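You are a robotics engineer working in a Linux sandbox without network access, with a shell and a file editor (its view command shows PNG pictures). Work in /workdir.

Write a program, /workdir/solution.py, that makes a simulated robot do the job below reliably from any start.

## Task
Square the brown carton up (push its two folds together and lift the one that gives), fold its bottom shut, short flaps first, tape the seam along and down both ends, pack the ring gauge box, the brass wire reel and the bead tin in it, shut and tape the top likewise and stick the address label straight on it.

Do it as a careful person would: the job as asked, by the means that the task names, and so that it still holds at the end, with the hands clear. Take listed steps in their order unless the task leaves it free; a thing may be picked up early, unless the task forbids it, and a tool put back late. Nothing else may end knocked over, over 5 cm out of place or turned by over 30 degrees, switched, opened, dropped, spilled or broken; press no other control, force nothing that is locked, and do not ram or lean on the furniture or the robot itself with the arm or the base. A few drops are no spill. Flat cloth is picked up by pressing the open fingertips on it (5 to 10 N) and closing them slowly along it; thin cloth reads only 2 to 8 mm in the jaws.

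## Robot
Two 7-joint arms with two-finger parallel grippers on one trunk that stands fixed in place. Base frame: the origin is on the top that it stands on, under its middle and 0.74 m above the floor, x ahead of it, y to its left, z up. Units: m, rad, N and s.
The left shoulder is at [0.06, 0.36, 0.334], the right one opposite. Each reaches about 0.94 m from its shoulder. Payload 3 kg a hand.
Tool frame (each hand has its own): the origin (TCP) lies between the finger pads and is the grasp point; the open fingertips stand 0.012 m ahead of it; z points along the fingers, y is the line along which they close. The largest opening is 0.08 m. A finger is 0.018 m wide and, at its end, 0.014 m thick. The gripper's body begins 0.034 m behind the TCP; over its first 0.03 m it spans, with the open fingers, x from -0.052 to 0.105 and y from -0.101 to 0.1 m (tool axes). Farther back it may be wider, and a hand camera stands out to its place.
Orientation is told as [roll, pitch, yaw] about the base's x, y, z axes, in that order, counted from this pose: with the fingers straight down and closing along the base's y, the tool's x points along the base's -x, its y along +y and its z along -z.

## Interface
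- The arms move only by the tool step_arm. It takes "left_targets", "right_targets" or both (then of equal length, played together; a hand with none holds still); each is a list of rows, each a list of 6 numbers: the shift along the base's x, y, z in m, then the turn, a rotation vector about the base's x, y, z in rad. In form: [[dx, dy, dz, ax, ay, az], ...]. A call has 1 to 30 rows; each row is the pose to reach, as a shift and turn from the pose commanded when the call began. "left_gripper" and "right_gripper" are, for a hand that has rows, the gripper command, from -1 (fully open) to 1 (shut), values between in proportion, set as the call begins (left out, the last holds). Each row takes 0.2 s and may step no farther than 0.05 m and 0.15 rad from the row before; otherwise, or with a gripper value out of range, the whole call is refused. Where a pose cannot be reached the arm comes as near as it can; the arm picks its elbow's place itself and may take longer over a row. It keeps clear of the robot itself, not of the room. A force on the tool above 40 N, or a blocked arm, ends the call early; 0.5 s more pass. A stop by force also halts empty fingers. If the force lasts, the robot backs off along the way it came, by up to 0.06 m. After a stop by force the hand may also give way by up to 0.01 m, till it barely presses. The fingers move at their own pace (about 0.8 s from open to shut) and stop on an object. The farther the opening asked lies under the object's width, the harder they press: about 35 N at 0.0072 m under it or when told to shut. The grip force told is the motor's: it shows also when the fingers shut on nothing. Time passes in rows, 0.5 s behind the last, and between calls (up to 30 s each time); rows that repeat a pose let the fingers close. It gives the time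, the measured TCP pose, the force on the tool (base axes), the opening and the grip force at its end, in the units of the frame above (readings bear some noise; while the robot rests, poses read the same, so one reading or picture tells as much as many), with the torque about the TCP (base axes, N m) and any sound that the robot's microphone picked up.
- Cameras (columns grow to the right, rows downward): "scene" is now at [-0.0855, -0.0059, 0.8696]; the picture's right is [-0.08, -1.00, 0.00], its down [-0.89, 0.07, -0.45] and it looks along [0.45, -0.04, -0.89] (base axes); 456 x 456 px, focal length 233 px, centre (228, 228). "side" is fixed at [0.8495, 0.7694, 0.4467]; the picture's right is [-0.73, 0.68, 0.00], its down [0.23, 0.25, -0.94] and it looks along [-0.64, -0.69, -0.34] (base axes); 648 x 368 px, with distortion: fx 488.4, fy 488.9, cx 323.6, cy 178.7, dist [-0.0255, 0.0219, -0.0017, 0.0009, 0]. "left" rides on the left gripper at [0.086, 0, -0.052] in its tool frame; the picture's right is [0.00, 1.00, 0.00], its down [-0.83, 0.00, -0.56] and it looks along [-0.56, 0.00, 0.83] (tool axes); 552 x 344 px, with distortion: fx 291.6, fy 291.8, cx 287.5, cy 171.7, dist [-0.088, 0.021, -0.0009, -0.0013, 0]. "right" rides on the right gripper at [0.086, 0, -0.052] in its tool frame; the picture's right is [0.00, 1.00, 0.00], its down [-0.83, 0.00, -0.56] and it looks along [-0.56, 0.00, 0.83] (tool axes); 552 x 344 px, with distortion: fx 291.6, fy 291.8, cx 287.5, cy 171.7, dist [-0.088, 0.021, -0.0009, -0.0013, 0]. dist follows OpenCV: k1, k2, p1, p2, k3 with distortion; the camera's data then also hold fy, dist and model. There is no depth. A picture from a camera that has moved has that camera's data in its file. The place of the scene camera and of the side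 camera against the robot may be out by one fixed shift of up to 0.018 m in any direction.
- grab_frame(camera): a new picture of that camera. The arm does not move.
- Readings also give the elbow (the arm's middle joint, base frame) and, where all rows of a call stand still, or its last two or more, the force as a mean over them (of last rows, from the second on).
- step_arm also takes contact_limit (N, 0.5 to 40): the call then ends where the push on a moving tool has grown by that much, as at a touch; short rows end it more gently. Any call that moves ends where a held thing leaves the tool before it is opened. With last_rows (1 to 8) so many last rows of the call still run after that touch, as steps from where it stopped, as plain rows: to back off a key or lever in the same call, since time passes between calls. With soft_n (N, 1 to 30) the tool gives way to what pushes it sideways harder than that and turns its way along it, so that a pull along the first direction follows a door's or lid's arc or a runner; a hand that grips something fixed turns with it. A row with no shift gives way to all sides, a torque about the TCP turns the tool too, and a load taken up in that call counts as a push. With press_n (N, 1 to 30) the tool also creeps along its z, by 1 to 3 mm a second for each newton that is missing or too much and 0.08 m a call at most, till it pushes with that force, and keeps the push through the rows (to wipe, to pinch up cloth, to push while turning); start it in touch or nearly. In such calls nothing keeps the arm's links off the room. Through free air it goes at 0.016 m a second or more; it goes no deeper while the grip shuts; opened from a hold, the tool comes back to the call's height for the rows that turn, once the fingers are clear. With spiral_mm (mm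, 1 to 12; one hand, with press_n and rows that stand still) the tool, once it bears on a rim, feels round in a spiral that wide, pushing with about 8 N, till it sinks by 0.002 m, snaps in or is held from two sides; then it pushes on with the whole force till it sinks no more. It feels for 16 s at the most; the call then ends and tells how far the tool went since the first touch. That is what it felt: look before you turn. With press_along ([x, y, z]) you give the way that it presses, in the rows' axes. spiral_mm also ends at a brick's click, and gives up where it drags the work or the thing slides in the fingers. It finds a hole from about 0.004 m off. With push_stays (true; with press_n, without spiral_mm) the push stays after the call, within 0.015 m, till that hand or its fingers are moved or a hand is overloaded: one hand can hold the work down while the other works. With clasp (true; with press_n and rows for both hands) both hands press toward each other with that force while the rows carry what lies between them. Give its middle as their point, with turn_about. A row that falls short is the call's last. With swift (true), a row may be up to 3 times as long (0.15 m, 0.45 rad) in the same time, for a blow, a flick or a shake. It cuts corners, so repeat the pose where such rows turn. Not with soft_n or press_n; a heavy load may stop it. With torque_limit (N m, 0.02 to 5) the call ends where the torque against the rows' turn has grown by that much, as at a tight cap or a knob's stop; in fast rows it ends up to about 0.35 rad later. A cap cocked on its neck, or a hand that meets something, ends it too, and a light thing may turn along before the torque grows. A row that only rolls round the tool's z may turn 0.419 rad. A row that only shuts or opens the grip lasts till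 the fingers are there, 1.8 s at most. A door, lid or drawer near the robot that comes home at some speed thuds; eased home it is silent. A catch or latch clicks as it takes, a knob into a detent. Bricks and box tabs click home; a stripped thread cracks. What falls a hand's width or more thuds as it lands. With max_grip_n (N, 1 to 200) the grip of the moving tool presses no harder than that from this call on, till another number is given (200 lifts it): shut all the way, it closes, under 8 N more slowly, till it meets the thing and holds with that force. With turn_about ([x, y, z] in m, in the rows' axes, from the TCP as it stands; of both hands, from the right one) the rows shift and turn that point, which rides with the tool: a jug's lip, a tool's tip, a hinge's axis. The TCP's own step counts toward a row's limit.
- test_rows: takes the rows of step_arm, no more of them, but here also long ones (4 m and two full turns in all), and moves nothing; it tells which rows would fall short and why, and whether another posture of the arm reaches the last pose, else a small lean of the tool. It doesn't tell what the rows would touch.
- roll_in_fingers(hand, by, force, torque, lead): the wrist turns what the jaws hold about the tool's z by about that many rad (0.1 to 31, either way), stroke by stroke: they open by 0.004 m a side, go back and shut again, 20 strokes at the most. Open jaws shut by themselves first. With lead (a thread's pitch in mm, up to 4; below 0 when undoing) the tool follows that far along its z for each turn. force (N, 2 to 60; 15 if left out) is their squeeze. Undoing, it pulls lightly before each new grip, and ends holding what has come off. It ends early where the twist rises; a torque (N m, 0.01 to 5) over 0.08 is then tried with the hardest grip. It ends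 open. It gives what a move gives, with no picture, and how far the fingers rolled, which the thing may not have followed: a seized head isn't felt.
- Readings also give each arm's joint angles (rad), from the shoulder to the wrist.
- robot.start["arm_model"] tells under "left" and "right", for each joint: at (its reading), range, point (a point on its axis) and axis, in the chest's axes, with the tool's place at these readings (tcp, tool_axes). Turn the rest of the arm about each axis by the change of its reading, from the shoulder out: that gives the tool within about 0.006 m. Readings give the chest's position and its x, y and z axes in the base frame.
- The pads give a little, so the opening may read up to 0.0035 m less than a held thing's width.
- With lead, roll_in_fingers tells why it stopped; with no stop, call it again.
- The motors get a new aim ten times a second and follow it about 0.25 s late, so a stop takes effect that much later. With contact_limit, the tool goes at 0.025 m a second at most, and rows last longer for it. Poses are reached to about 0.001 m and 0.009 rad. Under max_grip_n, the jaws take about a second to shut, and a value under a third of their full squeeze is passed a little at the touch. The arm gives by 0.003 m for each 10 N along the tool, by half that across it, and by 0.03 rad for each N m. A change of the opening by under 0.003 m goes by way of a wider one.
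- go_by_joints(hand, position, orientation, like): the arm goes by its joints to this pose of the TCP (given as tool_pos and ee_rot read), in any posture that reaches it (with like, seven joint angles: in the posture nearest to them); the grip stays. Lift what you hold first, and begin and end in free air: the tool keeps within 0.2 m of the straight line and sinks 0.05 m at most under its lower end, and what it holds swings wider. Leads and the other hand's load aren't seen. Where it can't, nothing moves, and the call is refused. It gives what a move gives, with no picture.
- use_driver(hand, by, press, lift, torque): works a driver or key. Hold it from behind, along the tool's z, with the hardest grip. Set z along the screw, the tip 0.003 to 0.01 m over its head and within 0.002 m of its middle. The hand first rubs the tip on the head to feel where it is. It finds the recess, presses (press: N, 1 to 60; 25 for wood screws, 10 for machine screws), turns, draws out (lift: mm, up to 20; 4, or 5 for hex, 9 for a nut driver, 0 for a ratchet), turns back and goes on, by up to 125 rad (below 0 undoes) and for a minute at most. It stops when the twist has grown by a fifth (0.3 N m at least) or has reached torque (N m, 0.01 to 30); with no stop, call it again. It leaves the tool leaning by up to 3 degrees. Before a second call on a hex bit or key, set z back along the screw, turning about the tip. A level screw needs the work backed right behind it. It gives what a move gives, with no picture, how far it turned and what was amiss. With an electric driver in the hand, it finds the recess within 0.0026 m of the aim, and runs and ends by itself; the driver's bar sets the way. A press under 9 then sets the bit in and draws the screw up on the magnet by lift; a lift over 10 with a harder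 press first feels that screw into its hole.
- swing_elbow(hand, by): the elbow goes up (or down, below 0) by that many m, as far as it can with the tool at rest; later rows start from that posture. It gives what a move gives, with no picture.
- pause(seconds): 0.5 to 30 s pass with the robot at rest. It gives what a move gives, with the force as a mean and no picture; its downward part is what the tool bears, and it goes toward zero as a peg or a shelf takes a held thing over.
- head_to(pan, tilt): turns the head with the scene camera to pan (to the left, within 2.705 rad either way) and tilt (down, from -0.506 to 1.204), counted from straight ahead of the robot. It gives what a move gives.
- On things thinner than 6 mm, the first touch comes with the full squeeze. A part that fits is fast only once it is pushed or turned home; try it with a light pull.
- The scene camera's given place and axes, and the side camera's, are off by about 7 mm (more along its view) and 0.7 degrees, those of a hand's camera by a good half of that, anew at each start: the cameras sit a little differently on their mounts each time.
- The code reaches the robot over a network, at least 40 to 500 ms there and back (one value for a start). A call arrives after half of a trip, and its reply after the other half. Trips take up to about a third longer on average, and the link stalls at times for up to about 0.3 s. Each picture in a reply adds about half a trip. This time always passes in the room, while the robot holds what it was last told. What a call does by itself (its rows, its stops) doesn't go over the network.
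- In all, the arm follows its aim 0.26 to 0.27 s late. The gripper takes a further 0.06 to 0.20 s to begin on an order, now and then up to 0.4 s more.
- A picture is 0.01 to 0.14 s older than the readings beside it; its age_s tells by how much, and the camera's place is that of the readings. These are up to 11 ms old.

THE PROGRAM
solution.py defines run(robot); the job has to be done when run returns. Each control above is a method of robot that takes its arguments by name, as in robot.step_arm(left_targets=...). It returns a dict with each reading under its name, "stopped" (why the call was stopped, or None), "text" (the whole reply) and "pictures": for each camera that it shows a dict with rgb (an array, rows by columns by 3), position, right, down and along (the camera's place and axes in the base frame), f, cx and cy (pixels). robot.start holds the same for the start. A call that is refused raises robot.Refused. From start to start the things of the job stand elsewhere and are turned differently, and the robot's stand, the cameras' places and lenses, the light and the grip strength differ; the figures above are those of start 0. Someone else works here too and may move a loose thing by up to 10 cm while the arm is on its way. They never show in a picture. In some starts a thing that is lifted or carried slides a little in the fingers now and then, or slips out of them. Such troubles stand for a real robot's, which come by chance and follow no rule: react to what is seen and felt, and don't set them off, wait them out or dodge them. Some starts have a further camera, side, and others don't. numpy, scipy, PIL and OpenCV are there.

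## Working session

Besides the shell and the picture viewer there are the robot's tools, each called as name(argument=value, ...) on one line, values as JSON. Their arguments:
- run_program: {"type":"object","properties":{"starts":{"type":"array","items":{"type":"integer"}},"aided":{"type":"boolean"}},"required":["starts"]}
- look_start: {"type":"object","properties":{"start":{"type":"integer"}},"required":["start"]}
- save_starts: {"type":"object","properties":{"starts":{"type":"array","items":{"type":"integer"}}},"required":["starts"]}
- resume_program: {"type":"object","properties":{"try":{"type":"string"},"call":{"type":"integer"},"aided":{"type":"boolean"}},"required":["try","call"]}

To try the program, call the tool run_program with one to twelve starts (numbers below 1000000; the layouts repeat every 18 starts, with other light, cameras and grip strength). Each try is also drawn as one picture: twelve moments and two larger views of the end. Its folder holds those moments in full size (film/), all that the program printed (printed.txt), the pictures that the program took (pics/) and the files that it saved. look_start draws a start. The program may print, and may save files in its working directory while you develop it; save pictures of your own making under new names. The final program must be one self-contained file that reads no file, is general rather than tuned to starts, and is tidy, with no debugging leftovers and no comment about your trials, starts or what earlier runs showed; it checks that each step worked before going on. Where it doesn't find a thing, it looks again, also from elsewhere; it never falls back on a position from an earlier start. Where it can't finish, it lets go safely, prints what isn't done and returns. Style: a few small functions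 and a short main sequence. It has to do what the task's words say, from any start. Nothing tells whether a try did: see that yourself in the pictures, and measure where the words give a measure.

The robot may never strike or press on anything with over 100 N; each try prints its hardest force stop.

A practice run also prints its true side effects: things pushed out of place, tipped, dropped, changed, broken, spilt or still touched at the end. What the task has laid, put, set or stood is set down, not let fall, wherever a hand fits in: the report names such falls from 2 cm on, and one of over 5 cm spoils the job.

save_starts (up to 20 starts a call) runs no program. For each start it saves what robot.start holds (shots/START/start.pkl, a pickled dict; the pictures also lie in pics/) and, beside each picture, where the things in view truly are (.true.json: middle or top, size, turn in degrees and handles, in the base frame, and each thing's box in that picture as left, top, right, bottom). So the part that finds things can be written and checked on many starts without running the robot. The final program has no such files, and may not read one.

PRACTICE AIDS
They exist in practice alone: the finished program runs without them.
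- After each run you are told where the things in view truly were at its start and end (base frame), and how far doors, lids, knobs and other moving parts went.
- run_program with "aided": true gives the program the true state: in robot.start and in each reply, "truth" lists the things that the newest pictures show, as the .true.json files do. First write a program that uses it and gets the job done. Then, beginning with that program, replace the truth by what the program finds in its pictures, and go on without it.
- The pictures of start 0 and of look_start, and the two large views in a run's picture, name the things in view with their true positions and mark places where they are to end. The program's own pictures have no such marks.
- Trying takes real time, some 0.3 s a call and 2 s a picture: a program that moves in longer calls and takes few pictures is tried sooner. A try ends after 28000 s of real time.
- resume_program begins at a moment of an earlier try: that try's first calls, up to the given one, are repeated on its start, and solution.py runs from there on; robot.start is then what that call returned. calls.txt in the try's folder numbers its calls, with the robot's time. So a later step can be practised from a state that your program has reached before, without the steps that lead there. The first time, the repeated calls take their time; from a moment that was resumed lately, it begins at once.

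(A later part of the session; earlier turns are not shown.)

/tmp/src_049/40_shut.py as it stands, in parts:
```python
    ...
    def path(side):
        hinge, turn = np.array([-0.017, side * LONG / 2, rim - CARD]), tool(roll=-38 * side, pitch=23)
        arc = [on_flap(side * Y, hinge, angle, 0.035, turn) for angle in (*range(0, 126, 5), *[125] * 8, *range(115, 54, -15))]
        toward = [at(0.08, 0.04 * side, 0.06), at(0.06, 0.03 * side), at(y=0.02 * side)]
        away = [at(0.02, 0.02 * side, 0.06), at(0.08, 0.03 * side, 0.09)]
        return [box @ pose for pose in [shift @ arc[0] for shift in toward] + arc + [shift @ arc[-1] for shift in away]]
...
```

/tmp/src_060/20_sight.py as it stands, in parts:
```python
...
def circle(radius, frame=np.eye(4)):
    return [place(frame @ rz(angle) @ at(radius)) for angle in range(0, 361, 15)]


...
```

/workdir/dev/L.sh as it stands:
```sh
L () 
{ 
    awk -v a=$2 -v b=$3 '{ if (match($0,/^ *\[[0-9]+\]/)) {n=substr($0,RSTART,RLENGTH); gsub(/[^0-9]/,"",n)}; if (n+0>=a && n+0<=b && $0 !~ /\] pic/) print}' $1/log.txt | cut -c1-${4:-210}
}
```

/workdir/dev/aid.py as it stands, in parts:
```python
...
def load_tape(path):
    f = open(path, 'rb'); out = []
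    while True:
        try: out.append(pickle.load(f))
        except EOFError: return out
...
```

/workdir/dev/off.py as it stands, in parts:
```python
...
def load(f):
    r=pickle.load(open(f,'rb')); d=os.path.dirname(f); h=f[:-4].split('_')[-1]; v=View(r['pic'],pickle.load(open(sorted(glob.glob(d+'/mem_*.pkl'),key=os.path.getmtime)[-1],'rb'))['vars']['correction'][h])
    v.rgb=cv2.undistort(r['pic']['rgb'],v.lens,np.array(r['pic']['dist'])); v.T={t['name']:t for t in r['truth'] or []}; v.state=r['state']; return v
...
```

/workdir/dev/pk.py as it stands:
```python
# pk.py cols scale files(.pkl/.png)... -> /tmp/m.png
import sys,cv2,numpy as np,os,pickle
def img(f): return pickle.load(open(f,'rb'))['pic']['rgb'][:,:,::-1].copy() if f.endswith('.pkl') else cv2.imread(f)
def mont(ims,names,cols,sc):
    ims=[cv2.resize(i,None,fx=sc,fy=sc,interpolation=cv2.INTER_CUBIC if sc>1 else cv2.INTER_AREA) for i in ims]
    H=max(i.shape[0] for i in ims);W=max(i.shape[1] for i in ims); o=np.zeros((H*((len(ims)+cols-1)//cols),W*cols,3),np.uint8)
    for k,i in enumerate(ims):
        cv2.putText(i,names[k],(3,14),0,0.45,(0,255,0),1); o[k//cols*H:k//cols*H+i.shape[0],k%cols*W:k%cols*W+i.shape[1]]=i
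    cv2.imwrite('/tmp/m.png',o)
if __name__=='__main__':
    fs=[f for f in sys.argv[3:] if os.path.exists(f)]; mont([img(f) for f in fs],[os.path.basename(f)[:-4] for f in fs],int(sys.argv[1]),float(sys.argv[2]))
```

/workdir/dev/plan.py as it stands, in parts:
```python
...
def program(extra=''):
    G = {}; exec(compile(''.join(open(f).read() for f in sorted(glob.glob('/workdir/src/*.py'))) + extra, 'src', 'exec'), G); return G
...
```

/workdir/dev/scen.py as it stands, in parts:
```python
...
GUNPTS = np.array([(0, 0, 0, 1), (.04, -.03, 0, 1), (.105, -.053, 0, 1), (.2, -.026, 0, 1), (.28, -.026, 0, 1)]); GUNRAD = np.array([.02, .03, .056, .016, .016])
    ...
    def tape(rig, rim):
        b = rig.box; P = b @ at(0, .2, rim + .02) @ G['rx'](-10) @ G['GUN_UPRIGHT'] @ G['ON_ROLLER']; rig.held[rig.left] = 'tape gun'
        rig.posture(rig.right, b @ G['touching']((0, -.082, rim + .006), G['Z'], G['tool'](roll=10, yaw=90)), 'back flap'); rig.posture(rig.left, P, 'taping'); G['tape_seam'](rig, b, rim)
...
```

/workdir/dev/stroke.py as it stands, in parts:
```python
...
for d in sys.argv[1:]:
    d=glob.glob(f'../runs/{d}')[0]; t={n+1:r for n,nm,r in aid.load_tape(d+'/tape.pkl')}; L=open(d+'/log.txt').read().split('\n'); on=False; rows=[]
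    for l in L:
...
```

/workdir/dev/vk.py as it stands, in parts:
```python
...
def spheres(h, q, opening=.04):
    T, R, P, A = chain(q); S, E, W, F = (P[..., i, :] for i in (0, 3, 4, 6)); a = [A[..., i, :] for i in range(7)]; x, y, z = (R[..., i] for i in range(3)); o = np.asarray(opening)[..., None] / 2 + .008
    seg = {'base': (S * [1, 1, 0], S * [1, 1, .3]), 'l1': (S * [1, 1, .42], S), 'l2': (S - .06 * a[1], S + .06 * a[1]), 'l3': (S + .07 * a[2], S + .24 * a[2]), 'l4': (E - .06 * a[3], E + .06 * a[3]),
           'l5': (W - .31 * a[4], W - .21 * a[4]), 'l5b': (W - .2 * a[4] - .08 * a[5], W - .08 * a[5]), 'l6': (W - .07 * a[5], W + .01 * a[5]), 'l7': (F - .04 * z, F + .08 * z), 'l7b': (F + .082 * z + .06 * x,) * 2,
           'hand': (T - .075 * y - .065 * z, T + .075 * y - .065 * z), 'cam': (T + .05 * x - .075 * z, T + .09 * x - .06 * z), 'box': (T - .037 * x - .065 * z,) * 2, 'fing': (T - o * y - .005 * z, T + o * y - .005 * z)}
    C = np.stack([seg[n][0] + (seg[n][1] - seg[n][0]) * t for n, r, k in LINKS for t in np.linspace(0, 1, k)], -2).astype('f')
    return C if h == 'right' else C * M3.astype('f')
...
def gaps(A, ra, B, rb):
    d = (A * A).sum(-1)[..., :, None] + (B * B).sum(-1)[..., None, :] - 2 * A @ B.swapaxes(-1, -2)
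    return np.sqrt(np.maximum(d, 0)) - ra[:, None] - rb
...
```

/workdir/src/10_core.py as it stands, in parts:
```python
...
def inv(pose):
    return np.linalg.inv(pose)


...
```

```bash
cd /workdir/runs; . ../dev/L.sh; L 061_start4 36 46 200 | grep -v "fit "; L 061_start4 200 224 230 | grep -v "fit recog"
```

```text
[36] st8 R p=[0.4512 -0.5166 0.3313] F=[0.2 0.0 -1.4] T=[0.0 0.0 -0.0] o=0.0796 q=[-0.3 -0.4 -0.1 2.5 -0.0 1.1 0.0]  
[37] st10 R p=[0.3044 -0.6969 0.3204] F=[0.1 -0.5 -0.4] T=[0.0 -0.0 -0.0] o=0.0796 q=[-0.5 0.0 -0.3 2.1 -0.4 1.7 -0.7]  
[39] st10 R p=[0.4512 -0.5179 0.3312] F=[-0.3 -0.3 1.0] T=[-0.0 0.0 0.0] o=0.0796 q=[-0.3 -0.4 -0.1 2.5 -0.0 1.1 0.0]  
[40] st12 R p=[0.2351 -0.6138 0.0917] F=[-0.7 0.0 -0.4] T=[0.0 0.0 0.0] o=0.0351 q=[-0.6 0.1 -0.4 2.7 -0.1 0.9 -0.1]  
[41] st5 R p=[0.2263 -0.6054 0.0707] F=[0.9 0.3 0.4] T=[0.0 0.0 0.0] o=0.0351 q=[-0.6 0.2 -0.4 2.7 -0.0 0.8 -0.1]  
[42] st24 R p=[0.2265 -0.6053 0.0692] F=[0.1 -0.5 -0.4] T=[0.0 0.0 0.0] o=0.0351 q=[-0.6 0.2 -0.4 2.7 -0.0 0.8 -0.1] stopped in row 2 (right hand): passed its limit at 40 N 
!! [42] make_room: a move was stopped in row 2 (right hand): the force on the tool passed its limit at 40 N (the readings are from after the stop); the commanded pose is now the 
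-- let_go
[43] st5 R p=[0.2281 -0.6071 0.0709] F=[-0.3 0.0 -0.2] T=[-0.0 0.0 0.0] o=0.0513 q=[-0.6 0.2 -0.4 2.7 -0.0 0.8 -0.1]  
[44] st17 R p=[0.2456 -0.6237 0.3003] F=[0.2 0.3 -0.9] T=[-0.0 0.0 -0.0] o=0.0513 q=[-0.6 -0.3 -0.3 2.5 -0.2 1.5 -0.0]  
[45] st5 L p=[0.4505 0.5173 0.3327] F=[0.3 0.5 0.0] T=[-0.0 0.0 -0.0] o=0.0799 q=[-0.4 -0.4 0.0 2.5 0.0 1.1 -0.0]  
[46] st6 L p=[0.4495 0.5174 0.4126] F=[0.1 0.1 1.1] T=[0.0 -0.0 -0.0] o=0.0799 q=[-0.4 -0.4 0.0 2.3 0.0 1.3 -0.0]  
[200] st18 R p=[0.6003 -0.3786 0.3785] F=[0.4 0.1 -3.9] T=[0.0 0.0 -0.0] o=0.0217 q=[-1.8 1.1 1.7 2.4 -1.9 0.2 0.9]  
[201] go0 R p=[0.6 -0.3792 0.3804] F=[0.6 0.8 -4.5] T=[-0.0 0.0 -0.0] o=0.0217 q=[-1.8 0.7 1.6 2.3 -2.3 -0.1 1.6]  
-- tape_seam
[202] st9 R p=[0.6141 -0.366 0.2167] F=[-0.8 0.3 -4.8] T=[-0.1 -0.0 0.0] o=0.0217 q=[-1.6 1.4 1.2 2.2 -2.3 -0.1 1.5]  
[203] st23 R p=[0.6053 -0.3392 0.218] F=[0.5 -0.7 -3.8] T=[-0.3 -0.1 -0.0] o=0.0217 q=[-1.6 1.5 1.3 2.3 -2.4 0.0 1.5] stopped in row 16 (right hand): changed by as much as was asked 
[204] st24 R p=[0.6029 -0.3319 0.2738] F=[1.8 -5.9 -3.7] T=[-0.9 -0.3 -0.1] o=0.0227 q=[-1.6 1.4 1.4 2.3 -2.3 0.0 1.6]  heard: rip rip
[205] st20 R p=[0.5918 -0.2995 0.321] F=[0.2 0.9 -4.2] T=[-0.1 -0.0 0.0] o=0.0218 q=[-1.6 1.3 1.5 2.4 -2.3 0.2 1.6]  
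[206] st6 R p=[0.5921 -0.3024 0.3171] F=[1.1 -0.9 2.1] T=[0.7 0.2 0.0] o=0.0219 q=[-1.6 1.3 1.5 2.4 -2.3 0.1 1.6]  heard: rip
[207] st30 R p=[0.5607 -0.2108 0.3463] F=[0.7 -1.9 8.7] T=[1.0 0.3 0.0] o=0.0231 q=[-1.6 1.2 1.7 2.5 -2.4 0.5 1.6]  heard: rip rip rip
[208] st5 R p=[0.5562 -0.1965 0.3519] F=[0.4 -0.8 5.3] T=[0.7 0.1 -0.1] o=0.0228 q=[-1.5 1.2 1.8 2.6 -2.3 0.5 1.6]  
-- hold_back_flap
[209] st16 L p=[0.5006 0.0236 0.2362] F=[-0.4 -0.1 0.4] T=[0.0 -0.0 0.0] o=0.0798 q=[-0.7 0.8 1.5 2.1 -0.9 1.2 -1.5]  
[210] go0 L p=[0.502 0.0206 0.2389] F=[0.2 0.1 0.6] T=[0.0 -0.0 0.0] o=0.0798 q=[-0.7 0.8 1.5 2.1 -0.9 1.1 -1.6]  
[211] st5 L p=[0.5642 -0.0296 0.1997] F=[-0.8 -0.4 0.6] T=[0.0 0.0 -0.0] o=0.0798 q=[-0.3 1.1 1.3 1.6 -0.6 1.4 -1.8]  
[212] st8 L p=[0.5653 -0.0292 0.1933] F=[-2.9 4.8 19.9] T=[0.2 0.0 -0.0] o=0.0798 q=[-0.3 1.1 1.3 1.6 -0.6 1.4 -1.8]  
[213] st30 R p=[0.5159 -0.0813 0.3766] F=[-0.5 -0.8 6.9] T=[0.1 0.1 -0.0] o=0.0218 q=[-1.3 0.9 2.0 2.6 -2.1 0.9 1.6]  heard: rip rip
[214] st15 R p=[0.4953 -0.0239 0.3746] F=[-4.0 -11.3 4.2] T=[0.3 -0.1 0.1] o=0.022 q=[-1.1 0.7 2.0 2.5 -2.0 1.1 1.5]  the left forearm leant on something up to 20 N heard: rip rip
[215] st30 R p=[0.4522 0.1049 0.3393] F=[0.3 -0.2 -0.9] T=[-0.1 -0.0 -0.0] o=0.022 q=[-0.2 0.3 1.4 2.2 -1.8 1.3 1.3]  the left forearm leant on something up to 15 N heard: rip rip
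[216] st15 R p=[0.4324 0.1619 0.3029] F=[-0.6 -0.4 1.6] T=[-0.5 -0.1 -0.0] o=0.022 q=[0.2 0.6 1.1 2.1 -1.9 1.6 1.1]  heard: rip rip
[217] st17 R p=[0.4237 0.1881 0.2833] F=[0.1 -1.1 -3.9] T=[0.3 0.1 0.0] o=0.022 q=[0.4 0.6 1.0 2.0 -2.0 1.7 1.1]  right OOR: row 12 (row 12: the arm would meet the other arm; short by 0.005 m and 0.017 rad)
!! [217] shut_and_tape: the right hand fell short
-- let_go
[218] st6 R p=[0.4238 0.188 0.2834] F=[0.3 -0.8 -3.3] T=[0.3 0.1 0.0] o=0.022 q=[0.4 0.6 1.0 2.0 -2.0 1.7 1.1]  right OOR: row 1 (row 1: the arm would meet the other arm; short by 0.013 m and 0.0 rad)
[219] st5 L p=[0.5659 -0.029 0.1937] F=[0.1 -0.9 2.6] T=[-0.2 -0.1 0.0] o=0.0799 q=[-0.3 1.1 1.3 1.5 -0.6 1.4 -1.8]  
[220] st9 L p=[0.5866 -0.021 0.3004] F=[-0.1 0.3 -0.2] T=[0.0 0.0 -0.0] o=0.0798 q=[-0.3 1.0 1.3 1.4 -0.5 1.6 -1.8]  
-- return_gun
[221] st30 R p=[0.5616 -0.4118 0.3632] F=[0.6 0.6 -3.8] T=[-0.1 -0.2 -0.0] o=0.022 q=[-1.9 0.9 1.9 2.3 -0.6 1.0 1.1]  heard: snap
[222] st4 R p=[0.5503 -0.4197 0.3601] F=[-0.1 -0.2 -3.8] T=[-0.2 -0.2 0.0] o=0.022 q=[-1.9 0.7 1.9 2.2 -0.4 1.2 1.3]  
REFUSED go_by_joints it found no way there; nothing moved
[223] go0 R p=[0.5499 -0.4199 0.3596] F=[-0.2 0.2 -4.0] T=[-0.2 -0.2 0.0] o=0.022 q=[-1.9 0.7 1.9 2.2 -0.4 1.2 1.3]  
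[224] go0 R p=[0.5498 -0.4199 0.3597] F=[1.0 0.8 -3.6] T=[-0.2 -0.2 -0.0] o=0.022 q=[-1.9 0.7 1.9 2.2 -0.4 1.2 1.3]  
REFUSED go_by_joints it found no way there; nothing moved
```

```bash
cd /workdir/dev; cat vk.py | sed -n 1,80p; python scen.py 3,4 tape,tape2 -a
```

```text
"""vectorised kinematics, sphere model and posture optimiser (right arm; left by mirroring)"""
import numpy as np
from scipy.spatial.transform import Rotation as Rot
LO = np.array([-2.862, -1.728, -2.862, 0.105, -2.862, -0.576, -3.648]); HI = np.array([2.862, 1.728, 2.862, 3.037, 2.862, 3.124, 2.077])
S0 = np.array([.06, -.36, .334]); M4 = np.diag([1., -1, 1, 1]); M3 = np.array([1., -1, 1])
def Rz(a):
    c, s = np.cos(a), np.sin(a); R = np.zeros(np.shape(a) + (3, 3)); R[..., 0, 0] = R[..., 1, 1] = c; R[..., 1, 0] = s; R[..., 0, 1] = -s; R[..., 2, 2] = 1; return R
def Ry(a):
    c, s = np.cos(a), np.sin(a); R = np.zeros(np.shape(a) + (3, 3)); R[..., 0, 0] = R[..., 2, 2] = c; R[..., 0, 2] = s; R[..., 2, 0] = -s; R[..., 1, 1] = 1; return R
def chain(q):
    R1 = Rz(q[..., 0]); R2 = R1 @ Ry(q[..., 1]); R3 = R2 @ Rz(q[..., 2]); E = S0 + R3 @ [.0825, 0, .316]
    R4 = R3 @ Ry(q[..., 3]); W = E + R4 @ [-.0825, 0, .384]; R5 = R4 @ Rz(q[..., 4]); R6 = R5 @ Ry(q[..., 5])
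    F = W - .088 * R6[..., 0]; R7 = R6 @ Rz(q[..., 6]); T = F + .207 * R7[..., 2]; S = S0 + 0 * E
    return T, R7, np.stack([S, S, S, E, W, W, F], -2), np.stack([R1[..., 2], R1[..., 1], R2[..., 2], R3[..., 1], R4[..., 2], R5[..., 1], R6[..., 2]], -2)
def jac(q):
    T, R, P, A = chain(q); return T, R, np.concatenate([np.cross(A, T[..., None, :] - P), A], -1).swapaxes(-1, -2)
def mir(h, P): return P if h == 'right' else M4 @ P @ M4
def fk(h, q):
    T, R, *_ = chain(np.asarray(q, float)); P = np.eye(4); P[:3, :3] = R; P[:3, 3] = T; return mir(h, P)
def family(h, P, ds=0.2, n=1500, lim=(2.0, 2.2)):
    P = mir(h, P); p, R = P[:3, 3], P[:3, :3]; a, b = np.hypot(.0825, .316), np.hypot(.0825, .384); off = np.arctan2(.0825, .316) + np.arctan2(.0825, .384)
    q7 = np.linspace(LO[6], HI[6], n); R6 = R @ Rz(-q7); W = p - .207 * R[:, 2] + .088 * R6[..., 0] - S0
    out = []
    with np.errstate(invalid='ignore'):
        q4 = np.arccos(((W * W).sum(1) - a * a - b * b) / (2 * a * b)) + off
        w4 = Ry(-q4) @ [.0825, 0, .316] + [-.0825, 0, .384]; w6 = np.einsum('nji,nj->ni', R6, W); s5 = np.arcsin(-w6[:, 1] / w4[:, 0])
        for q5 in (s5, (2 * np.pi - s5) % (2 * np.pi) - np.pi):
            w5 = np.einsum('nij,nj->ni', Rz(-q5), w4); q6 = (np.arctan2(w5[:, 0], w5[:, 2]) - np.arctan2(w6[:, 0], w6[:, 2]) + 1) % (2 * np.pi) - 1
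            R3 = R6 @ Ry(-q6) @ Rz(-q5) @ Ry(-q4)
            for sg in (1, -1):
                out.append(np.c_[np.arctan2(sg * R3[:, 1, 2], sg * R3[:, 0, 2]), sg * np.arccos(np.clip(R3[:, 2, 2], -1, 1)), np.arctan2(sg * R3[:, 2, 1], -sg * R3[:, 2, 0]), q4, q5, q6, q7])
        Q = np.vstack(out); Q = Q[((Q >= LO) & (Q <= HI)).all(1)]
    Q = Q[(abs(Q[:, 0]) < lim[0]) & (abs(Q[:, 2]) < lim[1])]; keep = []
    while len(Q): keep.append(Q[0]); Q = Q[np.linalg.norm(Q - Q[0], axis=1) > ds]
    return np.array(keep).reshape(-1, 7)
def track(h, q, poses, step=.025):
    """q (N,7) -> Q (N,T,7), smallest singular value (N,T), error (N,T)"""
    q = np.array(q, float); out, sv, err = [], [], []; prev = None; W = np.array([1, 1, 1, .3, .3, .3])[:, None]
    for P in poses:
        P = mir(h, P)
        if prev is not None and np.allclose(P, prev, atol=1e-6): out.append(q); sv.append(sv[-1]); err.append(err[-1]); continue
        prev = P if prev is None else prev
        a = Rot.from_matrix(P[:3, :3] @ prev[:3, :3].T).as_rotvec(); d = P[:3, 3] - prev[:3, 3]; n = int(max(np.linalg.norm(d) / step, np.linalg.norm(a) / (3 * step))) + 1
        for i in [*range(1, n + 1), n]:
            T, R, J = jac(q); D = (Rot.from_rotvec(a * i / n).as_matrix() @ prev[:3, :3]) @ R.swapaxes(1, 2)
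            e = np.c_[prev[:3, 3] + d * i / n - T, (D[:, 2, 1] - D[:, 1, 2]) / 2, (D[:, 0, 2] - D[:, 2, 0]) / 2, (D[:, 1, 0] - D[:, 0, 1]) / 2]
            dq = (J.swapaxes(1, 2) @ np.linalg.solve(J @ J.swapaxes(1, 2) + 2e-5 * np.eye(6), e[..., None]))[..., 0]; q = q + np.clip(dq, -.4, .4)
        JW = J * W; out.append(q); sv.append(np.sqrt(np.abs(np.linalg.eigvalsh(JW @ JW.swapaxes(1, 2))[:, 0]))); err.append(np.linalg.norm(e[:, :3], axis=1)); prev = P
    return np.stack(out, 1), np.stack(sv, 1), np.stack(err, 1)
LINKS = [('base', .095, 2), ('l1', .065, 3), ('l2', .062, 3), ('l3', .062, 3), ('l4', .06, 3), ('l5', .06, 2), ('l5b', .04, 3), ('l6', .055, 2), ('l7', .048, 3), ('l7b', .03, 1), ('hand', .032, 5), ('cam', .02, 2), ('box', .02, 1), ('fing', .012, 2)]
NAME = np.array([n for n, r, k in LINKS for _ in range(k)]); RAD = np.array([r for n, r, k in LINKS for _ in range(k)], 'f')
def idx(*names): return np.flatnonzero(np.isin(NAME, names))
def spheres(h, q, opening=.04):
    T, R, P, A = chain(q); S, E, W, F = (P[..., i, :] for i in (0, 3, 4, 6)); a = [A[..., i, :] for i in range(7)]; x, y, z = (R[..., i] for i in range(3)); o = np.asarray(opening)[..., None] / 2 + .008
    seg = {'base': (S * [1, 1, 0], S * [1, 1, .3]), 'l1': (S * [1, 1, .42], S), 'l2': (S - .06 * a[1], S + .06 * a[1]), 'l3': (S + .07 * a[2], S + .24 * a[2]), 'l4': (E - .06 * a[3], E + .06 * a[3]),
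           'l5': (W - .31 * a[4], W - .21 * a[4]), 'l5b': (W - .2 * a[4] - .08 * a[5], W - .08 * a[5]), 'l6': (W - .07 * a[5], W + .01 * a[5]), 'l7': (F - .04 * z, F + .08 * z), 'l7b': (F + .082 * z + .06 * x,) * 2,
           'hand': (T - .075 * y - .065 * z, T + .075 * y - .065 * z), 'cam': (T + .05 * x - .075 * z, T + .09 * x - .06 * z), 'box': (T - .037 * x - .065 * z,) * 2, 'fing': (T - o * y - .005 * z, T + o * y - .005 * z)}
    C = np.stack([seg[n][0] + (seg[n][1] - seg[n][0]) * t for n, r, k in LINKS for t in np.linspace(0, 1, k)], -2).astype('f')
    return C if h == 'right' else C * M3.astype('f')
POLE = np.array([(-.09 * t, 0, .85 * t, .025) for t in np.linspace(0, 1, 24)] + [(x, 0, .085, .035) for x in (-.06, 0, .06)] + [(0, 0, .02, .05)], 'f')
def gaps(A, ra, B, rb):
    d = (A * A).sum(-1)[..., :, None] + (B * B).sum(-1)[..., None, :] - 2 * A @ B.swapaxes(-1, -2)
    return np.sqrt(np.maximum(d, 0)) - ra[:, None] - rb
def boxgap(C, r, frame, size):
    L = np.abs((C - frame[:3, 3]) @ frame[:3, :3]) - np.divide(size, 2)
    return np.linalg.norm(np.maximum(L, 0), axis=-1) + np.minimum(L.max(-1), 0) - r
FAR, NEAR, HAND, FORE = idx('l5b', 'l6', 'l7', 'l7b', 'hand', 'cam', 'box', 'fing'), idx('base', 'l1', 'l2'), idx('hand', 'cam', 'box'), idx('l5', 'l5b')
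ARM = idx('base', 'l1', 'l2', 'l3', 'l4', 'l5', 'l5b', 'l6', 'l7', 'l7b'); MOV = idx('l3', 'l4', 'l5', 'l5b', 'l6', 'l7', 'l7b'); ALLH = idx('hand', 'cam', 'box', 'fing'); ALL = np.r_[MOV, ALLH]
def pair(A, i, B, j): return gaps(A[..., i, :], RAD[i], B[..., j, :], RAD[j]).min((-1, -2))
def pole(A): return gaps(A[..., ALL, :], RAD[ALL], POLE[:, :3], POLE[:, 3]).min((-1, -2))
3 park L [-0.4 -0.4 0.1 2.5 0.0 1.0 -0.0]
3 park R [-0.4 -0.4 0.1 2.5 0.0 1.0 -0.0]
3 back flap L [-0.5 0.7 1.3 2.2 -0.8 0.8 0.0]
3 taping R [-1.7 0.8 1.6 2.3 -2.4 -0.0 1.7] arms=0.039@tape_seam:tape+31 jump=3.9
3 beside the gun L [-0.6 0.8 1.5 2.1 -0.9 1.2 -1.5] arms=0.039@tape_seam:tape+31
3 back flap L [-0.4 0.8 1.1 2.2 -1.0 0.7 0.1]
3 taping R [-1.6 1.0 1.5 2.3 -2.6 0.1 1.7] lim4=0.080@tape_seam:tape+36 env=0.008@tape_seam:tape+19
3 beside the gun L [-0.5 0.9 1.3 2.1 -1.0 1.1 -1.5]
3 total 4.3
4 park L [-0.4 -0.4 0.1 2.5 0.0 1.0 -0.0]
4 park R [-0.4 -0.4 0.1 2.5 0.0 1.0 -0.0]
4 back flap L [-0.5 0.7 1.3 2.2 -0.8 0.8 0.0]
4 taping R [-1.7 0.8 1.6 2.3 -2.4 -0.0 1.7] arms=0.039@tape_seam:tape+31 jump=3.9
4 beside the gun L [-0.6 0.8 1.5 2.1 -0.9 1.2 -1.5] arms=0.039@tape_seam:tape+31
4 back flap L [-0.4 0.8 1.1 2.2 -1.0 0.7 0.1]
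4 taping R [-1.6 1.0 1.5 2.3 -2.6 0.1 1.7] lim4=0.080@tape_seam:tape+36 env=0.008@tape_seam:tape+19
4 beside the gun L [-0.5 0.9 1.3 2.1 -1.0 1.1 -1.5]
4 total 4.3
```

```bash
cd /workdir/dev; cat > real.py <<'E'
"""real.py RUN n0 n1 : nearest links between the arms (and a held gun) at the recorded joints"""
from scen import *
import aid
G=program(); T=aid.load_tape(glob.glob(f'/workdir/runs/{sys.argv[1]}*')[0]+'/tape.pkl'); prev=None
for n,nm,r in T:
    if not(int(sys.argv[2])<=n+1<=int(sys.argv[3])) or isinstance(r,str) or 'left_opening' not in r: continue
    q={h:np.array(r[h+'_joint angles']) for h in HANDS}
    for t in ((.33,.66,1) if prev else (1,)):
        Q={h:q[h] if t==1 else prev[h]+(q[h]-prev[h])*t for h in HANDS}
        C={h:spheres(h,Q[h],r[h+'_opening']) for h in HANDS}; s=''
        for i,j in ((ARM,ARM),(ARM,ALLH),(ALLH,ARM),(ALLH,ALLH)):
            g=gaps(C['left'][i],RAD[i],C['right'][j],RAD[j]); a,b=np.unravel_index(g.argmin(),g.shape); s+=f' L{NAME[i][a]}-R{NAME[j][b]} {g.min():.3f}'
        for h,o in (HANDS,HANDS[::-1]):
            if abs(r[h+'_opening']-.022)<.003:
                gp=(fk(h,Q[h])@np.linalg.inv(G['ON_GUN'])@GUNPTS.T).T[:,:3]; g=gaps(C[o],RAD,gp,GUNRAD); a,b=np.unravel_index(g.argmin(),g.shape); s+=f' {NAME[a]}-gun{b} {g.min():.3f}'
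        print(n+1,t,s)
    prev=q
E
python real.py 061_start4 212 217; python real.py 061_start3 185 190
```

```text
212 1  Ll7-Rl7 0.209 Ll7-Rfing 0.132 Lhand-Rl7 0.194 Lhand-Rfing 0.114 hand-gun2 0.038
213 0.33  Ll7-Rl7 0.185 Ll7-Rfing 0.104 Lhand-Rl7 0.183 Lhand-Rfing 0.103 hand-gun2 0.020
213 0.66  Ll7-Rl7 0.170 Ll7-Rfing 0.085 Lbox-Rl7 0.173 Lbox-Rfing 0.099 hand-gun2 0.011
213 1  Ll6-Rl7 0.163 Ll7-Rfing 0.082 Lbox-Rl7 0.171 Lbox-Rfing 0.094 hand-gun2 0.018
214 0.33  Ll6-Rl7 0.154 Ll7-Rfing 0.080 Lbox-Rl7 0.168 Lbox-Rfing 0.091 box-gun2 0.014
214 0.66  Ll6-Rl7 0.147 Ll6-Rfing 0.077 Lbox-Rl7 0.168 Lbox-Rfing 0.092 box-gun2 0.007
214 1  Ll6-Rl7 0.145 Ll6-Rfing 0.072 Lbox-Rl7 0.173 Lbox-Rfing 0.098 box-gun2 0.004
215 0.33  Ll6-Rl7 0.131 Ll6-Rfing 0.071 Lbox-Rl7 0.160 Lhand-Rfing 0.076 box-gun2 -0.015
215 0.66  Ll6-Rl7 0.142 Ll6-Rfing 0.075 Lhand-Rl7 0.163 Lhand-Rfing 0.079 box-gun2 -0.000
215 1  Ll5-Rl7 0.136 Ll6-Rfing 0.086 Lhand-Rl7 0.194 Lhand-Rfing 0.117 hand-gun2 0.021
216 0.33  Ll2-Rl7 0.120 Ll5-Rbox 0.090 Lhand-Rl7 0.199 Lhand-Rfing 0.124 hand-gun2 0.022
216 0.66  Ll2-Rl7 0.092 Ll5-Rbox 0.091 Lhand-Rl7 0.205 Lhand-Rfing 0.131 hand-gun2 0.025
216 1  Ll2-Rl7 0.060 Ll5-Rhand 0.096 Lhand-Rl7 0.216 Lhand-Rfing 0.141 hand-gun1 0.033
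217 0.33  Ll2-Rl7 0.050 Ll5-Rhand 0.094 Lhand-Rl7 0.221 Lhand-Rfing 0.147 hand-gun1 0.035
217 0.66  Ll2-Rl7 0.040 Ll5-Rhand 0.093 Lhand-Rl7b 0.225 Lhand-Rfing 0.153 hand-gun1 0.038
217 1  Ll2-Rl7 0.031 Ll5-Rhand 0.094 Lhand-Rl7b 0.230 Lhand-Rfing 0.160 hand-gun1 0.042
185 1  Ll6-Rl7 0.166 Ll7-Rfing 0.084 Lbox-Rl7 0.172 Lbox-Rfing 0.095 hand-gun2 0.019
186 0.33  Ll6-Rl7 0.155 Ll7-Rfing 0.080 Lbox-Rl7 0.168 Lbox-Rfing 0.090 box-gun2 0.014
186 0.66  Ll6-Rl7 0.148 Ll6-Rfing 0.077 Lbox-Rl7 0.168 Lbox-Rfing 0.091 box-gun2 0.005
186 1  Ll6-Rl7 0.145 Ll6-Rfing 0.072 Lbox-Rl7 0.172 Lbox-Rfing 0.098 box-gun2 0.001
187 0.33  Ll6-Rl7 0.132 Ll6-Rfing 0.072 Lbox-Rl7 0.159 Lhand-Rfing 0.074 box-gun2 -0.015
187 0.66  Ll6-Rl7 0.143 Ll6-Rfing 0.078 Lhand-Rl7 0.162 Lhand-Rfing 0.078 box-gun2 -0.000
187 1  Ll5-Rl7 0.138 Ll6-Rfing 0.087 Lhand-Rl7 0.193 Lhand-Rfing 0.115 hand-gun2 0.021
188 0.33  Ll2-Rl7 0.126 Ll5-Rbox 0.092 Lhand-Rl7 0.199 Lhand-Rfing 0.124 hand-gun2 0.023
188 0.66  Ll2-Rl7 0.100 Ll5-Rbox 0.093 Lhand-Rl7 0.205 Lhand-Rfing 0.131 hand-gun2 0.026
188 1  Ll2-Rl7 0.069 Ll5-Rhand 0.099 Lhand-Rl7 0.216 Lhand-Rfing 0.141 hand-gun2 0.034
189 0.33  Ll2-Rl7 0.055 Ll5-Rhand 0.096 Lhand-Rl7 0.219 Lhand-Rfing 0.145 hand-gun1 0.035
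189 0.66  Ll2-Rl7 0.043 Ll5-Rhand 0.097 Lhand-Rl7b 0.225 Lhand-Rfing 0.152 hand-gun1 0.039
189 1  Ll2-Rl7 0.033 Ll5-Rhand 0.103 Lhand-Rl7b 0.232 Lhand-Rfing 0.161 hand-gun1 0.047
190 0.33  Ll2-Rl7 0.042 Ll5-Rhand 0.114 Lhand-Rl7b 0.231 Lhand-Rfing 0.158 hand-gun2 0.048
190 0.66  Ll2-Rl7 0.054 Ll5-Rhand 0.128 Lhand-Rl7 0.230 Lhand-Rfing 0.157 hand-gun2 0.049
190 1  Ll2-Rl7 0.067 Ll5-Rhand 0.143 Lhand-Rl7 0.231 Lhand-Rfing 0.158 hand-gun2 0.054
```

```bash
cd /workdir/runs; grep -H "leant" 04[4-9]*/log.txt 05*/log.txt 06*/log.txt | sed 's/T=\[[^]]*\]//; s/q=\[[^]]*\]//; s/o=[0-9.]*//; s/\/log.txt//' | cut -c1-170 | tail -40
```

```text
054_start31:[120] st17 L p=[0.1687 -0.1543 0.2609] F=[0.1 0.2 -3.6]     the right upper arm leant on something up to 7 N
061_start3:[187] st30 R p=[0.4534 0.0997 0.3376] F=[-0.3 0.4 -1.1]     the left forearm leant on something up to 7 N heard: rip rip rip
061_start4:[214] st15 R p=[0.4953 -0.0239 0.3746] F=[-4.0 -11.3 4.2]     the left forearm leant on something up to 20 N heard: rip rip
061_start4:[215] st30 R p=[0.4522 0.1049 0.3393] F=[0.3 -0.2 -0.9]     the left forearm leant on something up to 15 N heard: rip rip
```

```bash
cd /workdir/runs; . ../dev/L.sh; L 061_start14 108 122 200 | sed 's/q=\[[^]]*\]//'; L 061_start4 186 196 200 | grep -v "^\[" ;  L 061_start4 176 192 200 | grep "^\[" | sed 's/q=\[[^]]*\]//'
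```

```text
[108] go0 L p=[0.5497 0.5004 0.2202] F=[-0.8 -0.7 -4.2] T=[0.0 -0.3 0.0] o=0.0217   
[109] st21 L p=[0.4992 0.4496 0.3284] F=[-1.1 -0.3 -4.3] T=[-0.1 0.2 0.0] o=0.0217   
[110] go0 L p=[0.5 0.4496 0.33] F=[-0.1 0.6 -4.5] T=[-0.1 0.2 0.0] o=0.0217   
-- tape_seam
[111] st17 L p=[0.3483 0.4309 0.2165] F=[1.0 0.1 -4.1] T=[0.2 -0.1 -0.0] o=0.0217   
[112] st23 L p=[0.345 0.4107 0.2187] F=[1.0 0.8 -4.2] T=[0.2 -0.0 -0.0] o=0.0217  stopped in row 13 (left hand): changed by as much as was asked 
[113] st23 L p=[0.3447 0.4047 0.2732] F=[2.8 7.5 -3.7] T=[1.0 -0.3 -0.0] o=0.0222   heard: rip rip
[114] st20 L p=[0.3355 0.3715 0.3219] F=[-0.4 -0.2 -5.4] T=[0.1 -0.0 0.0] o=0.022   
[115] st6 L p=[0.3364 0.3719 0.3161] F=[0.6 1.0 1.6] T=[-0.5 0.1 -0.0] o=0.022   heard: rip
[116] st30 L p=[0.3149 0.271 0.3477] F=[0.4 0.9 9.9] T=[-1.0 0.3 -0.0] o=0.0223   heard: rip rip rip
[117] st5 L p=[0.3117 0.2557 0.3531] F=[0.4 2.2 8.4] T=[-0.8 0.2 0.0] o=0.0223   
-- hold_back_flap
[118] st16 R p=[0.242 0.0415 0.2373] F=[0.3 -0.7 -0.1] T=[0.0 0.0 0.0] o=0.0801   
[119] go0 R p=[0.2434 0.0428 0.2391] F=[0.3 -0.3 0.1] T=[0.0 0.0 -0.0] o=0.0801   
[120] st5 R p=[0.2158 0.1171 0.1979] F=[0.6 -0.6 0.6] T=[0.0 0.0 0.0] o=0.0801   
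[121] st8 R p=[0.215 0.1171 0.1932] F=[-1.7 -6.6 20.4] T=[-0.1 0.1 0.0] o=0.0801   
[122] st30 L p=[0.2847 0.1383 0.3753] F=[-0.7 0.8 3.5] T=[-0.1 0.0 -0.0] o=0.022   heard: rip rip rip
   fit recognise  [0.5159, -0.0798, 0.0] yaw -161.0 shear -1.8 score 0.57
   fit recognise  [0.5159, -0.0755, 0.0] yaw -158.7 shear -1.2 score 0.49
   fit recognise  [0.5146, -0.0784, 0.0] yaw -160.1 shear -4.3 score 0.49
   [188] fold_long_flaps backb=90 backt=-0 backW=93 frontb=90 frontt=3 leftb=90 leftt=0 leftW=87 rightb=90 rightW=87 box[0.141,0.209,0.019]/-15/0 tin[0.162,0.116,0.018]/-15/0 reel[0.078,0.137,0.017]/-
-- take_gun
   fit glance tape gun [0.3422, -0.5667, 0.029] yaw -134.1 shear 0.0 score 0.79
   fit glance tape gun [0.0596, -0.7387, 0.029] yaw 47.9 shear 0.0 score 0.24
   fit stays tape gun [0.345, -0.5649, 0.029] yaw -134.3 shear 0.0 score 0.47
[176] st12 L p=[0.549 -0.0646 0.1836] F=[0.4 0.5 3.9] T=[0.1 0.0 0.0] o=0.0794   
[176] st12 R p=[0.4306 -0.1652 0.2461] F=[-0.3 0.2 -0.6] T=[0.0 -0.0 0.0] o=0.0504   
[177] st21 R p=[0.5002 -0.1387 0.2149] F=[-1.5 0.5 7.8] T=[0.2 0.1 -0.0] o=0.0505   
[178] st6 L p=[0.5237 -0.0012 0.2779] F=[1.3 0.0 -0.8] T=[0.0 0.0 -0.0] o=0.0795   
[179] st5 R p=[0.5036 -0.1385 0.1989] F=[0.0 1.6 6.5] T=[0.0 0.0 -0.0] o=0.0507   
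[180] st15 L p=[0.6012 0.0508 0.296] F=[0.1 0.9 0.6] T=[-0.0 -0.0 0.0] o=0.0162   
[181] go0 L p=[0.6017 0.0485 0.2975] F=[0.5 0.3 0.7] T=[0.0 0.0 0.0] o=0.0162   
[182] st8 R p=[0.5039 -0.138 0.1932] F=[0.5 1.7 21.3] T=[-0.0 0.0 -0.1] o=0.0507   
[183] st30 L p=[0.5312 0.0102 0.2132] F=[0.5 3.5 5.3] T=[0.0 0.2 -0.0] o=0.016   
[184] st7 L p=[0.4947 -0.0047 0.1974] F=[2.1 1.1 2.9] T=[0.1 -0.0 -0.0] o=0.0166   
[185] st8 L p=[0.4941 -0.005 0.1917] F=[-0.6 5.8 19.6] T=[0.2 0.0 0.0] o=0.0165   
[186] st21 R p=[0.5609 -0.1633 0.3637] F=[-0.5 -0.3 0.4] T=[-0.1 -0.0 0.0] o=0.0795   
[189] st20 R p=[0.4494 -0.5169 0.3303] F=[0.1 -0.3 -0.3] T=[0.0 0.0 0.0] o=0.0795   
[190] go0 R p=[0.45 -0.517 0.3298] F=[0.1 -0.2 0.3] T=[0.0 0.0 -0.0] o=0.0795   
[191] st10 R p=[0.3001 -0.6899 0.3022] F=[0.3 0.3 0.5] T=[0.0 -0.0 0.0] o=0.0795   
```

```bash
cd /workdir/dev; sed -i 's/g=gaps(C\[o\],RAD,gp,GUNRAD); a,b=np.unravel_index(g.argmin(),g.shape); s+=f. {NAME\[a\]}-gun{b} {g.min():.3f}./g=gaps(C[o][ARM],RAD[ARM],gp,GUNRAD); a,b=np.unravel_index(g.argmin(),g.shape); s+=f" {NAME[ARM][a]}-gun{b} {g.min():.3f}"/' real.py; python real.py 061_start4 213 216 | cut -d' ' -f1,2,12-; python real.py 061_start14 122 125 | cut -d' ' -f1,2,12-
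```

```text
213 1 l7-gun2 0.035
214 0.33 l7-gun2 0.028
214 0.66 l7-gun2 0.023
214 1 l7-gun2 0.021
215 0.33 l7-gun2 0.020
215 0.66 l7-gun2 0.028
215 1 l6-gun2 0.042
216 0.33 l5-gun4 0.039
216 0.66 l5-gun4 0.045
216 1 l6-gun2 0.061
122 1 l7-gun2 0.035
123 0.33 l7-gun2 0.029
123 0.66 l7-gun2 0.022
123 1 l7-gun2 0.017
124 0.33 l7-gun2 0.022
124 0.66 l7-gun2 0.030
124 1 l6-gun2 0.030
125 0.33 l6-gun2 0.032
125 0.66 l6-gun2 0.037
125 1 l6-gun2 0.045
```

```bash
cd /workdir/dev; cat grid.py; sed -i 's/^GUNPTS = .*/GUNPTS = np.array([(0, 0, 0, 1), (.04, -.03, 0, 1), (.105, -.053, 0, 1), (.2, -.026, 0, 1), (.24, -.026, 0, 1), (.28, -.026, 0, 1), (.19, -.012, -.025, 1), (.19, -.06, -.025, 1), (.16, -.03, -.025, 1)]); GUNRAD = np.array([.02, .03, .056, .016, .016, .016, .01, .01, .01])/' scen.py;  python real.py 061_start4 213 216 | cut -d' ' -f1,2,12-; python real.py 061_start14 122 125 | cut -d' ' -f1,2,12-
```

```text
"""grid.py LAYOUT phases key xs ys yaws [overrides]: cost of the best postures for each site"""
import os; os.environ['OMP_NUM_THREADS']=os.environ['OPENBLAS_NUM_THREADS']='1'
from scen import *
import itertools, multiprocessing as mp, io, contextlib
ks, phases, key = sys.argv[1].split(','), sys.argv[2].split(','), sys.argv[3].split(','); xs, ys, yaws = [[float(v) for v in a.split(',')] for a in sys.argv[4:7]]
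def one(site):
    plans = []
    for k in ks:
        for ph in (phases if '-s' in sys.argv else [None]):
            f, env = record(int(k), [ph] if ph else phases, over={**overrides(), **{n: site for n in key}}); plans.append(Plan(f.rows, f.posts, env))
    for p in plans:
        if '-p' not in sys.argv:
            for st in p.S:
                if st.name == 'park' and len(st.w) < 3: st.m = {k: v * 0 + 1 for k, v in st.m.items()}
    optimise(plans, rounds=2, start_free=True); out = io.StringIO()
    with contextlib.redirect_stdout(out): c = sum(p.report() for p in plans)
    return c, site, ' '.join(sorted({w.split('@')[0] for w in out.getvalue().split() if '=' in w and 'jump' not in w or w == 'DEAD'}))
if __name__ == '__main__':
    R = sorted(mp.Pool(2).map(one, list(itertools.product(xs, ys, yaws))))
    for c, site, why in R[:int(os.environ.get('N', 10))]: print(round(c, 1), site, why[:150])
213 1 l7-gun2 0.035
214 0.33 l7-gun2 0.028
214 0.66 l7-gun2 0.023
214 1 l7-gun2 0.021
215 0.33 l7-gun2 0.020
215 0.66 l7-gun2 0.028
215 1 l6-gun2 0.042
216 0.33 l5-gun5 0.039
216 0.66 l5-gun5 0.045
216 1 l6-gun2 0.061
122 1 l7-gun2 0.035
123 0.33 l7-gun2 0.029
123 0.66 l7-gun2 0.022
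123 1 l7-gun2 0.017
124 0.33 l6-gun6 0.021
124 0.66 l6-gun7 0.017
124 1 l6-gun2 0.030
125 0.33 l6-gun2 0.032
125 0.66 l6-gun2 0.037
125 1 l6-gun2 0.045
```

```bash
cd /workdir/dev; cat > /tmp/q.py <<'E'
import sys; sys.path.insert(0,'/workdir/dev')
from scen import *
import aid
G=program()
for run,n,box,hold,gun in (('061_start4',214,G['at'](.5159,-.0798)@G['rz'](199),'left','right'),('061_start3',186,G['at'](.519,-.083)@G['rz'](201),'left','right'),('061_start14',123,G['at'](.288,.138)@G['rz'](-11),'right','left')):
    r=aid.load_tape(f'/workdir/runs/{run}/tape.pkl'); r=[x for x in r if x[0]==n-1][0][2]; B=np.linalg.inv(box)
    C=spheres(hold,np.array(r[hold+'_joint angles'])); C=C@B[:3,:3].T+B[:3,3]
    print(run); 
    for i in idx('l5','l5b','l6','l7','l7b'): print('  ',NAME[i],C[i].round(3).tolist())
    P=B@fk(gun,np.array(r[gun+'_joint angles'])); print('gun',(P@np.linalg.inv(G['ON_GUN'])@GUNPTS.T).T[:,:3].round(3).tolist()); print(P.round(3), r[gun+'_contact_force'], r[gun+'_torque'], r[hold+'_contact_force'], r[hold+'_torque'])
E
python /tmp/q.py | sed 's/0000[0-9]*//g; s/9999[0-9]*//g' | cut -c1-330
```

```text
061_start4
   l5 [-0.089, -0.412, 0.471]
   l5 [-0.104, -0.317, 0.444]
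   l5b [-0.175, -0.328, 0.408]
   l5b [-0.19, -0.233, 0.381]
   l5b [-0.205, -0.138, 0.355]
   l6 [-0.197, -0.135, 0.359]
   l6 [-0.127, -0.115, 0.393]
   l7 [-0.173, -0.032, 0.415]
   l7 [-0.147, -0.032, 0.361]
   l7 [-0.121, -0.032, 0.307]
   l7b [-0.174, -0.032, 0.279]
gun [[0.001, -0.021, 0.194], [0.001, -0.007, 0.242], [0.001, -0.007, 0.311], [0.001, -0.065, 0.391], [0.001, -0.078, 0.429], [0.001, -0.092, 0.467], [-0.024, -0.074, 0.377], [-0.024, -0.029, 0.394], [-0.024, -0.047, 0.355]]
[[ 0.423 -0.007 -0.906  0.001]
 [ 0.304 -0.941  0.149 -0.059]
 [-0.854 -0.338 -0.395  0.374]
 [ 0.     0.     0.     1.   ]] [-4.0, -11.3, 4.2] [0.28, -0.14, 0.08] [0.1, 1.6, 19.4] [0.18, 0.01, -0.16]
061_start3
   l5 [-0.102, -0.411, 0.469]
   l5 [-0.114, -0.315, 0.443]
   l5b [-0.185, -0.323, 0.406]
   l5b [-0.197, -0.228, 0.38]
   l5b [-0.209, -0.132, 0.354]
   l6 [-0.2, -0.129, 0.359]
   l6 [-0.13, -0.112, 0.393]
   l7 [-0.174, -0.028, 0.415]
   l7 [-0.147, -0.028, 0.361]
   l7 [-0.121, -0.029, 0.307]
   l7b [-0.174, -0.028, 0.279]
gun [[-0.0, -0.024, 0.194], [-0.0, -0.01, 0.242], [0.0, -0.011, 0.311], [-0.001, -0.069, 0.391], [-0.001, -0.082, 0.428], [-0.001, -0.096, 0.466], [-0.026, -0.078, 0.377], [-0.025, -0.033, 0.393], [-0.026, -0.051, 0.355]]
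[[ 0.427 -0.021 -0.904 -0.001]
 [ 0.303 -0.939  0.164 -0.063]
 [-0.852 -0.344 -0.394  0.374]
 [ 0.     0.     0.     1.   ]] [-0.4, -1.2, 3.4] [-0.21, -0.04, 0.01] [-1.4, 5.0, 20.4] [0.15, 0.01, 0.01]
061_start14
   l5 [-0.281, -0.31, 0.592]
   l5 [-0.243, -0.249, 0.523]
   l5b [-0.167, -0.248, 0.551]
   l5b [-0.129, -0.186, 0.482]
   l5b [-0.092, -0.124, 0.413]
   l6 [-0.101, -0.124, 0.409]
   l6 [-0.172, -0.119, 0.374]
   l7 [-0.175, -0.031, 0.416]
   l7 [-0.149, -0.032, 0.362]
   l7 [-0.123, -0.032, 0.308]
   l7b [-0.176, -0.031, 0.28]
gun [[-0.004, -0.026, 0.193], [-0.004, -0.012, 0.241], [-0.004, -0.013, 0.31], [-0.005, -0.071, 0.39], [-0.006, -0.084, 0.427], [-0.006, -0.098, 0.465], [-0.031, -0.08, 0.376], [-0.029, -0.035, 0.392], [-0.03, -0.052, 0.354]]
[[ 0.432 -0.027 -0.902 -0.005]
 [ 0.301 -0.938  0.172 -0.065]
 [-0.851 -0.345 -0.397  0.373]
 [ 0.     0.     0.     1.   ]] [0.8, 0.8, 3.6] [0.22, -0.05, 0.03] [-2.2, -6.0, 19.2] [-0.12, 0.1, 0.03]
```

```bash
cd /workdir/dev; cat > /tmp/q.py <<'E'
import sys; sys.path.insert(0,'/workdir/dev')
from scen import *
import pickle, cv2
ims=[]
for f in ['/workdir/shots/8/start.pkl','/workdir/shots/0/start.pkl']:
    s=pickle.load(open(f,'rb'))
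    for cam in ('scene','side'):
        if cam not in s['pictures']: continue
        p=s['pictures'][cam]; im=cv2.resize(p['rgb'][:,:,::-1],None,fx=1.3,fy=1.3)
        for h in HANDS:
            C=spheres(h,np.array(s[h+'_joint angles']))
            for i in idx('l5','l5b','l6','l4'):
                d=C[i]-p['position']; z=d@p['along']
                if z>.05: cv2.circle(im,(int(1.3*(p['cx']+p['f']*(d@p['right'])/z)),int(1.3*(p['cy']+p['f']*(d@p['down'])/z))),int(1.3*p['f']*RAD[i]/z),(0,0,255) if NAME[i] in('l5b','l6') else (0,255,0),1)
        ims.append(im)
import pk; pk.mont(ims,['']*4,2,.85)
E
python /tmp/q.py
```

```text
(no output)
```

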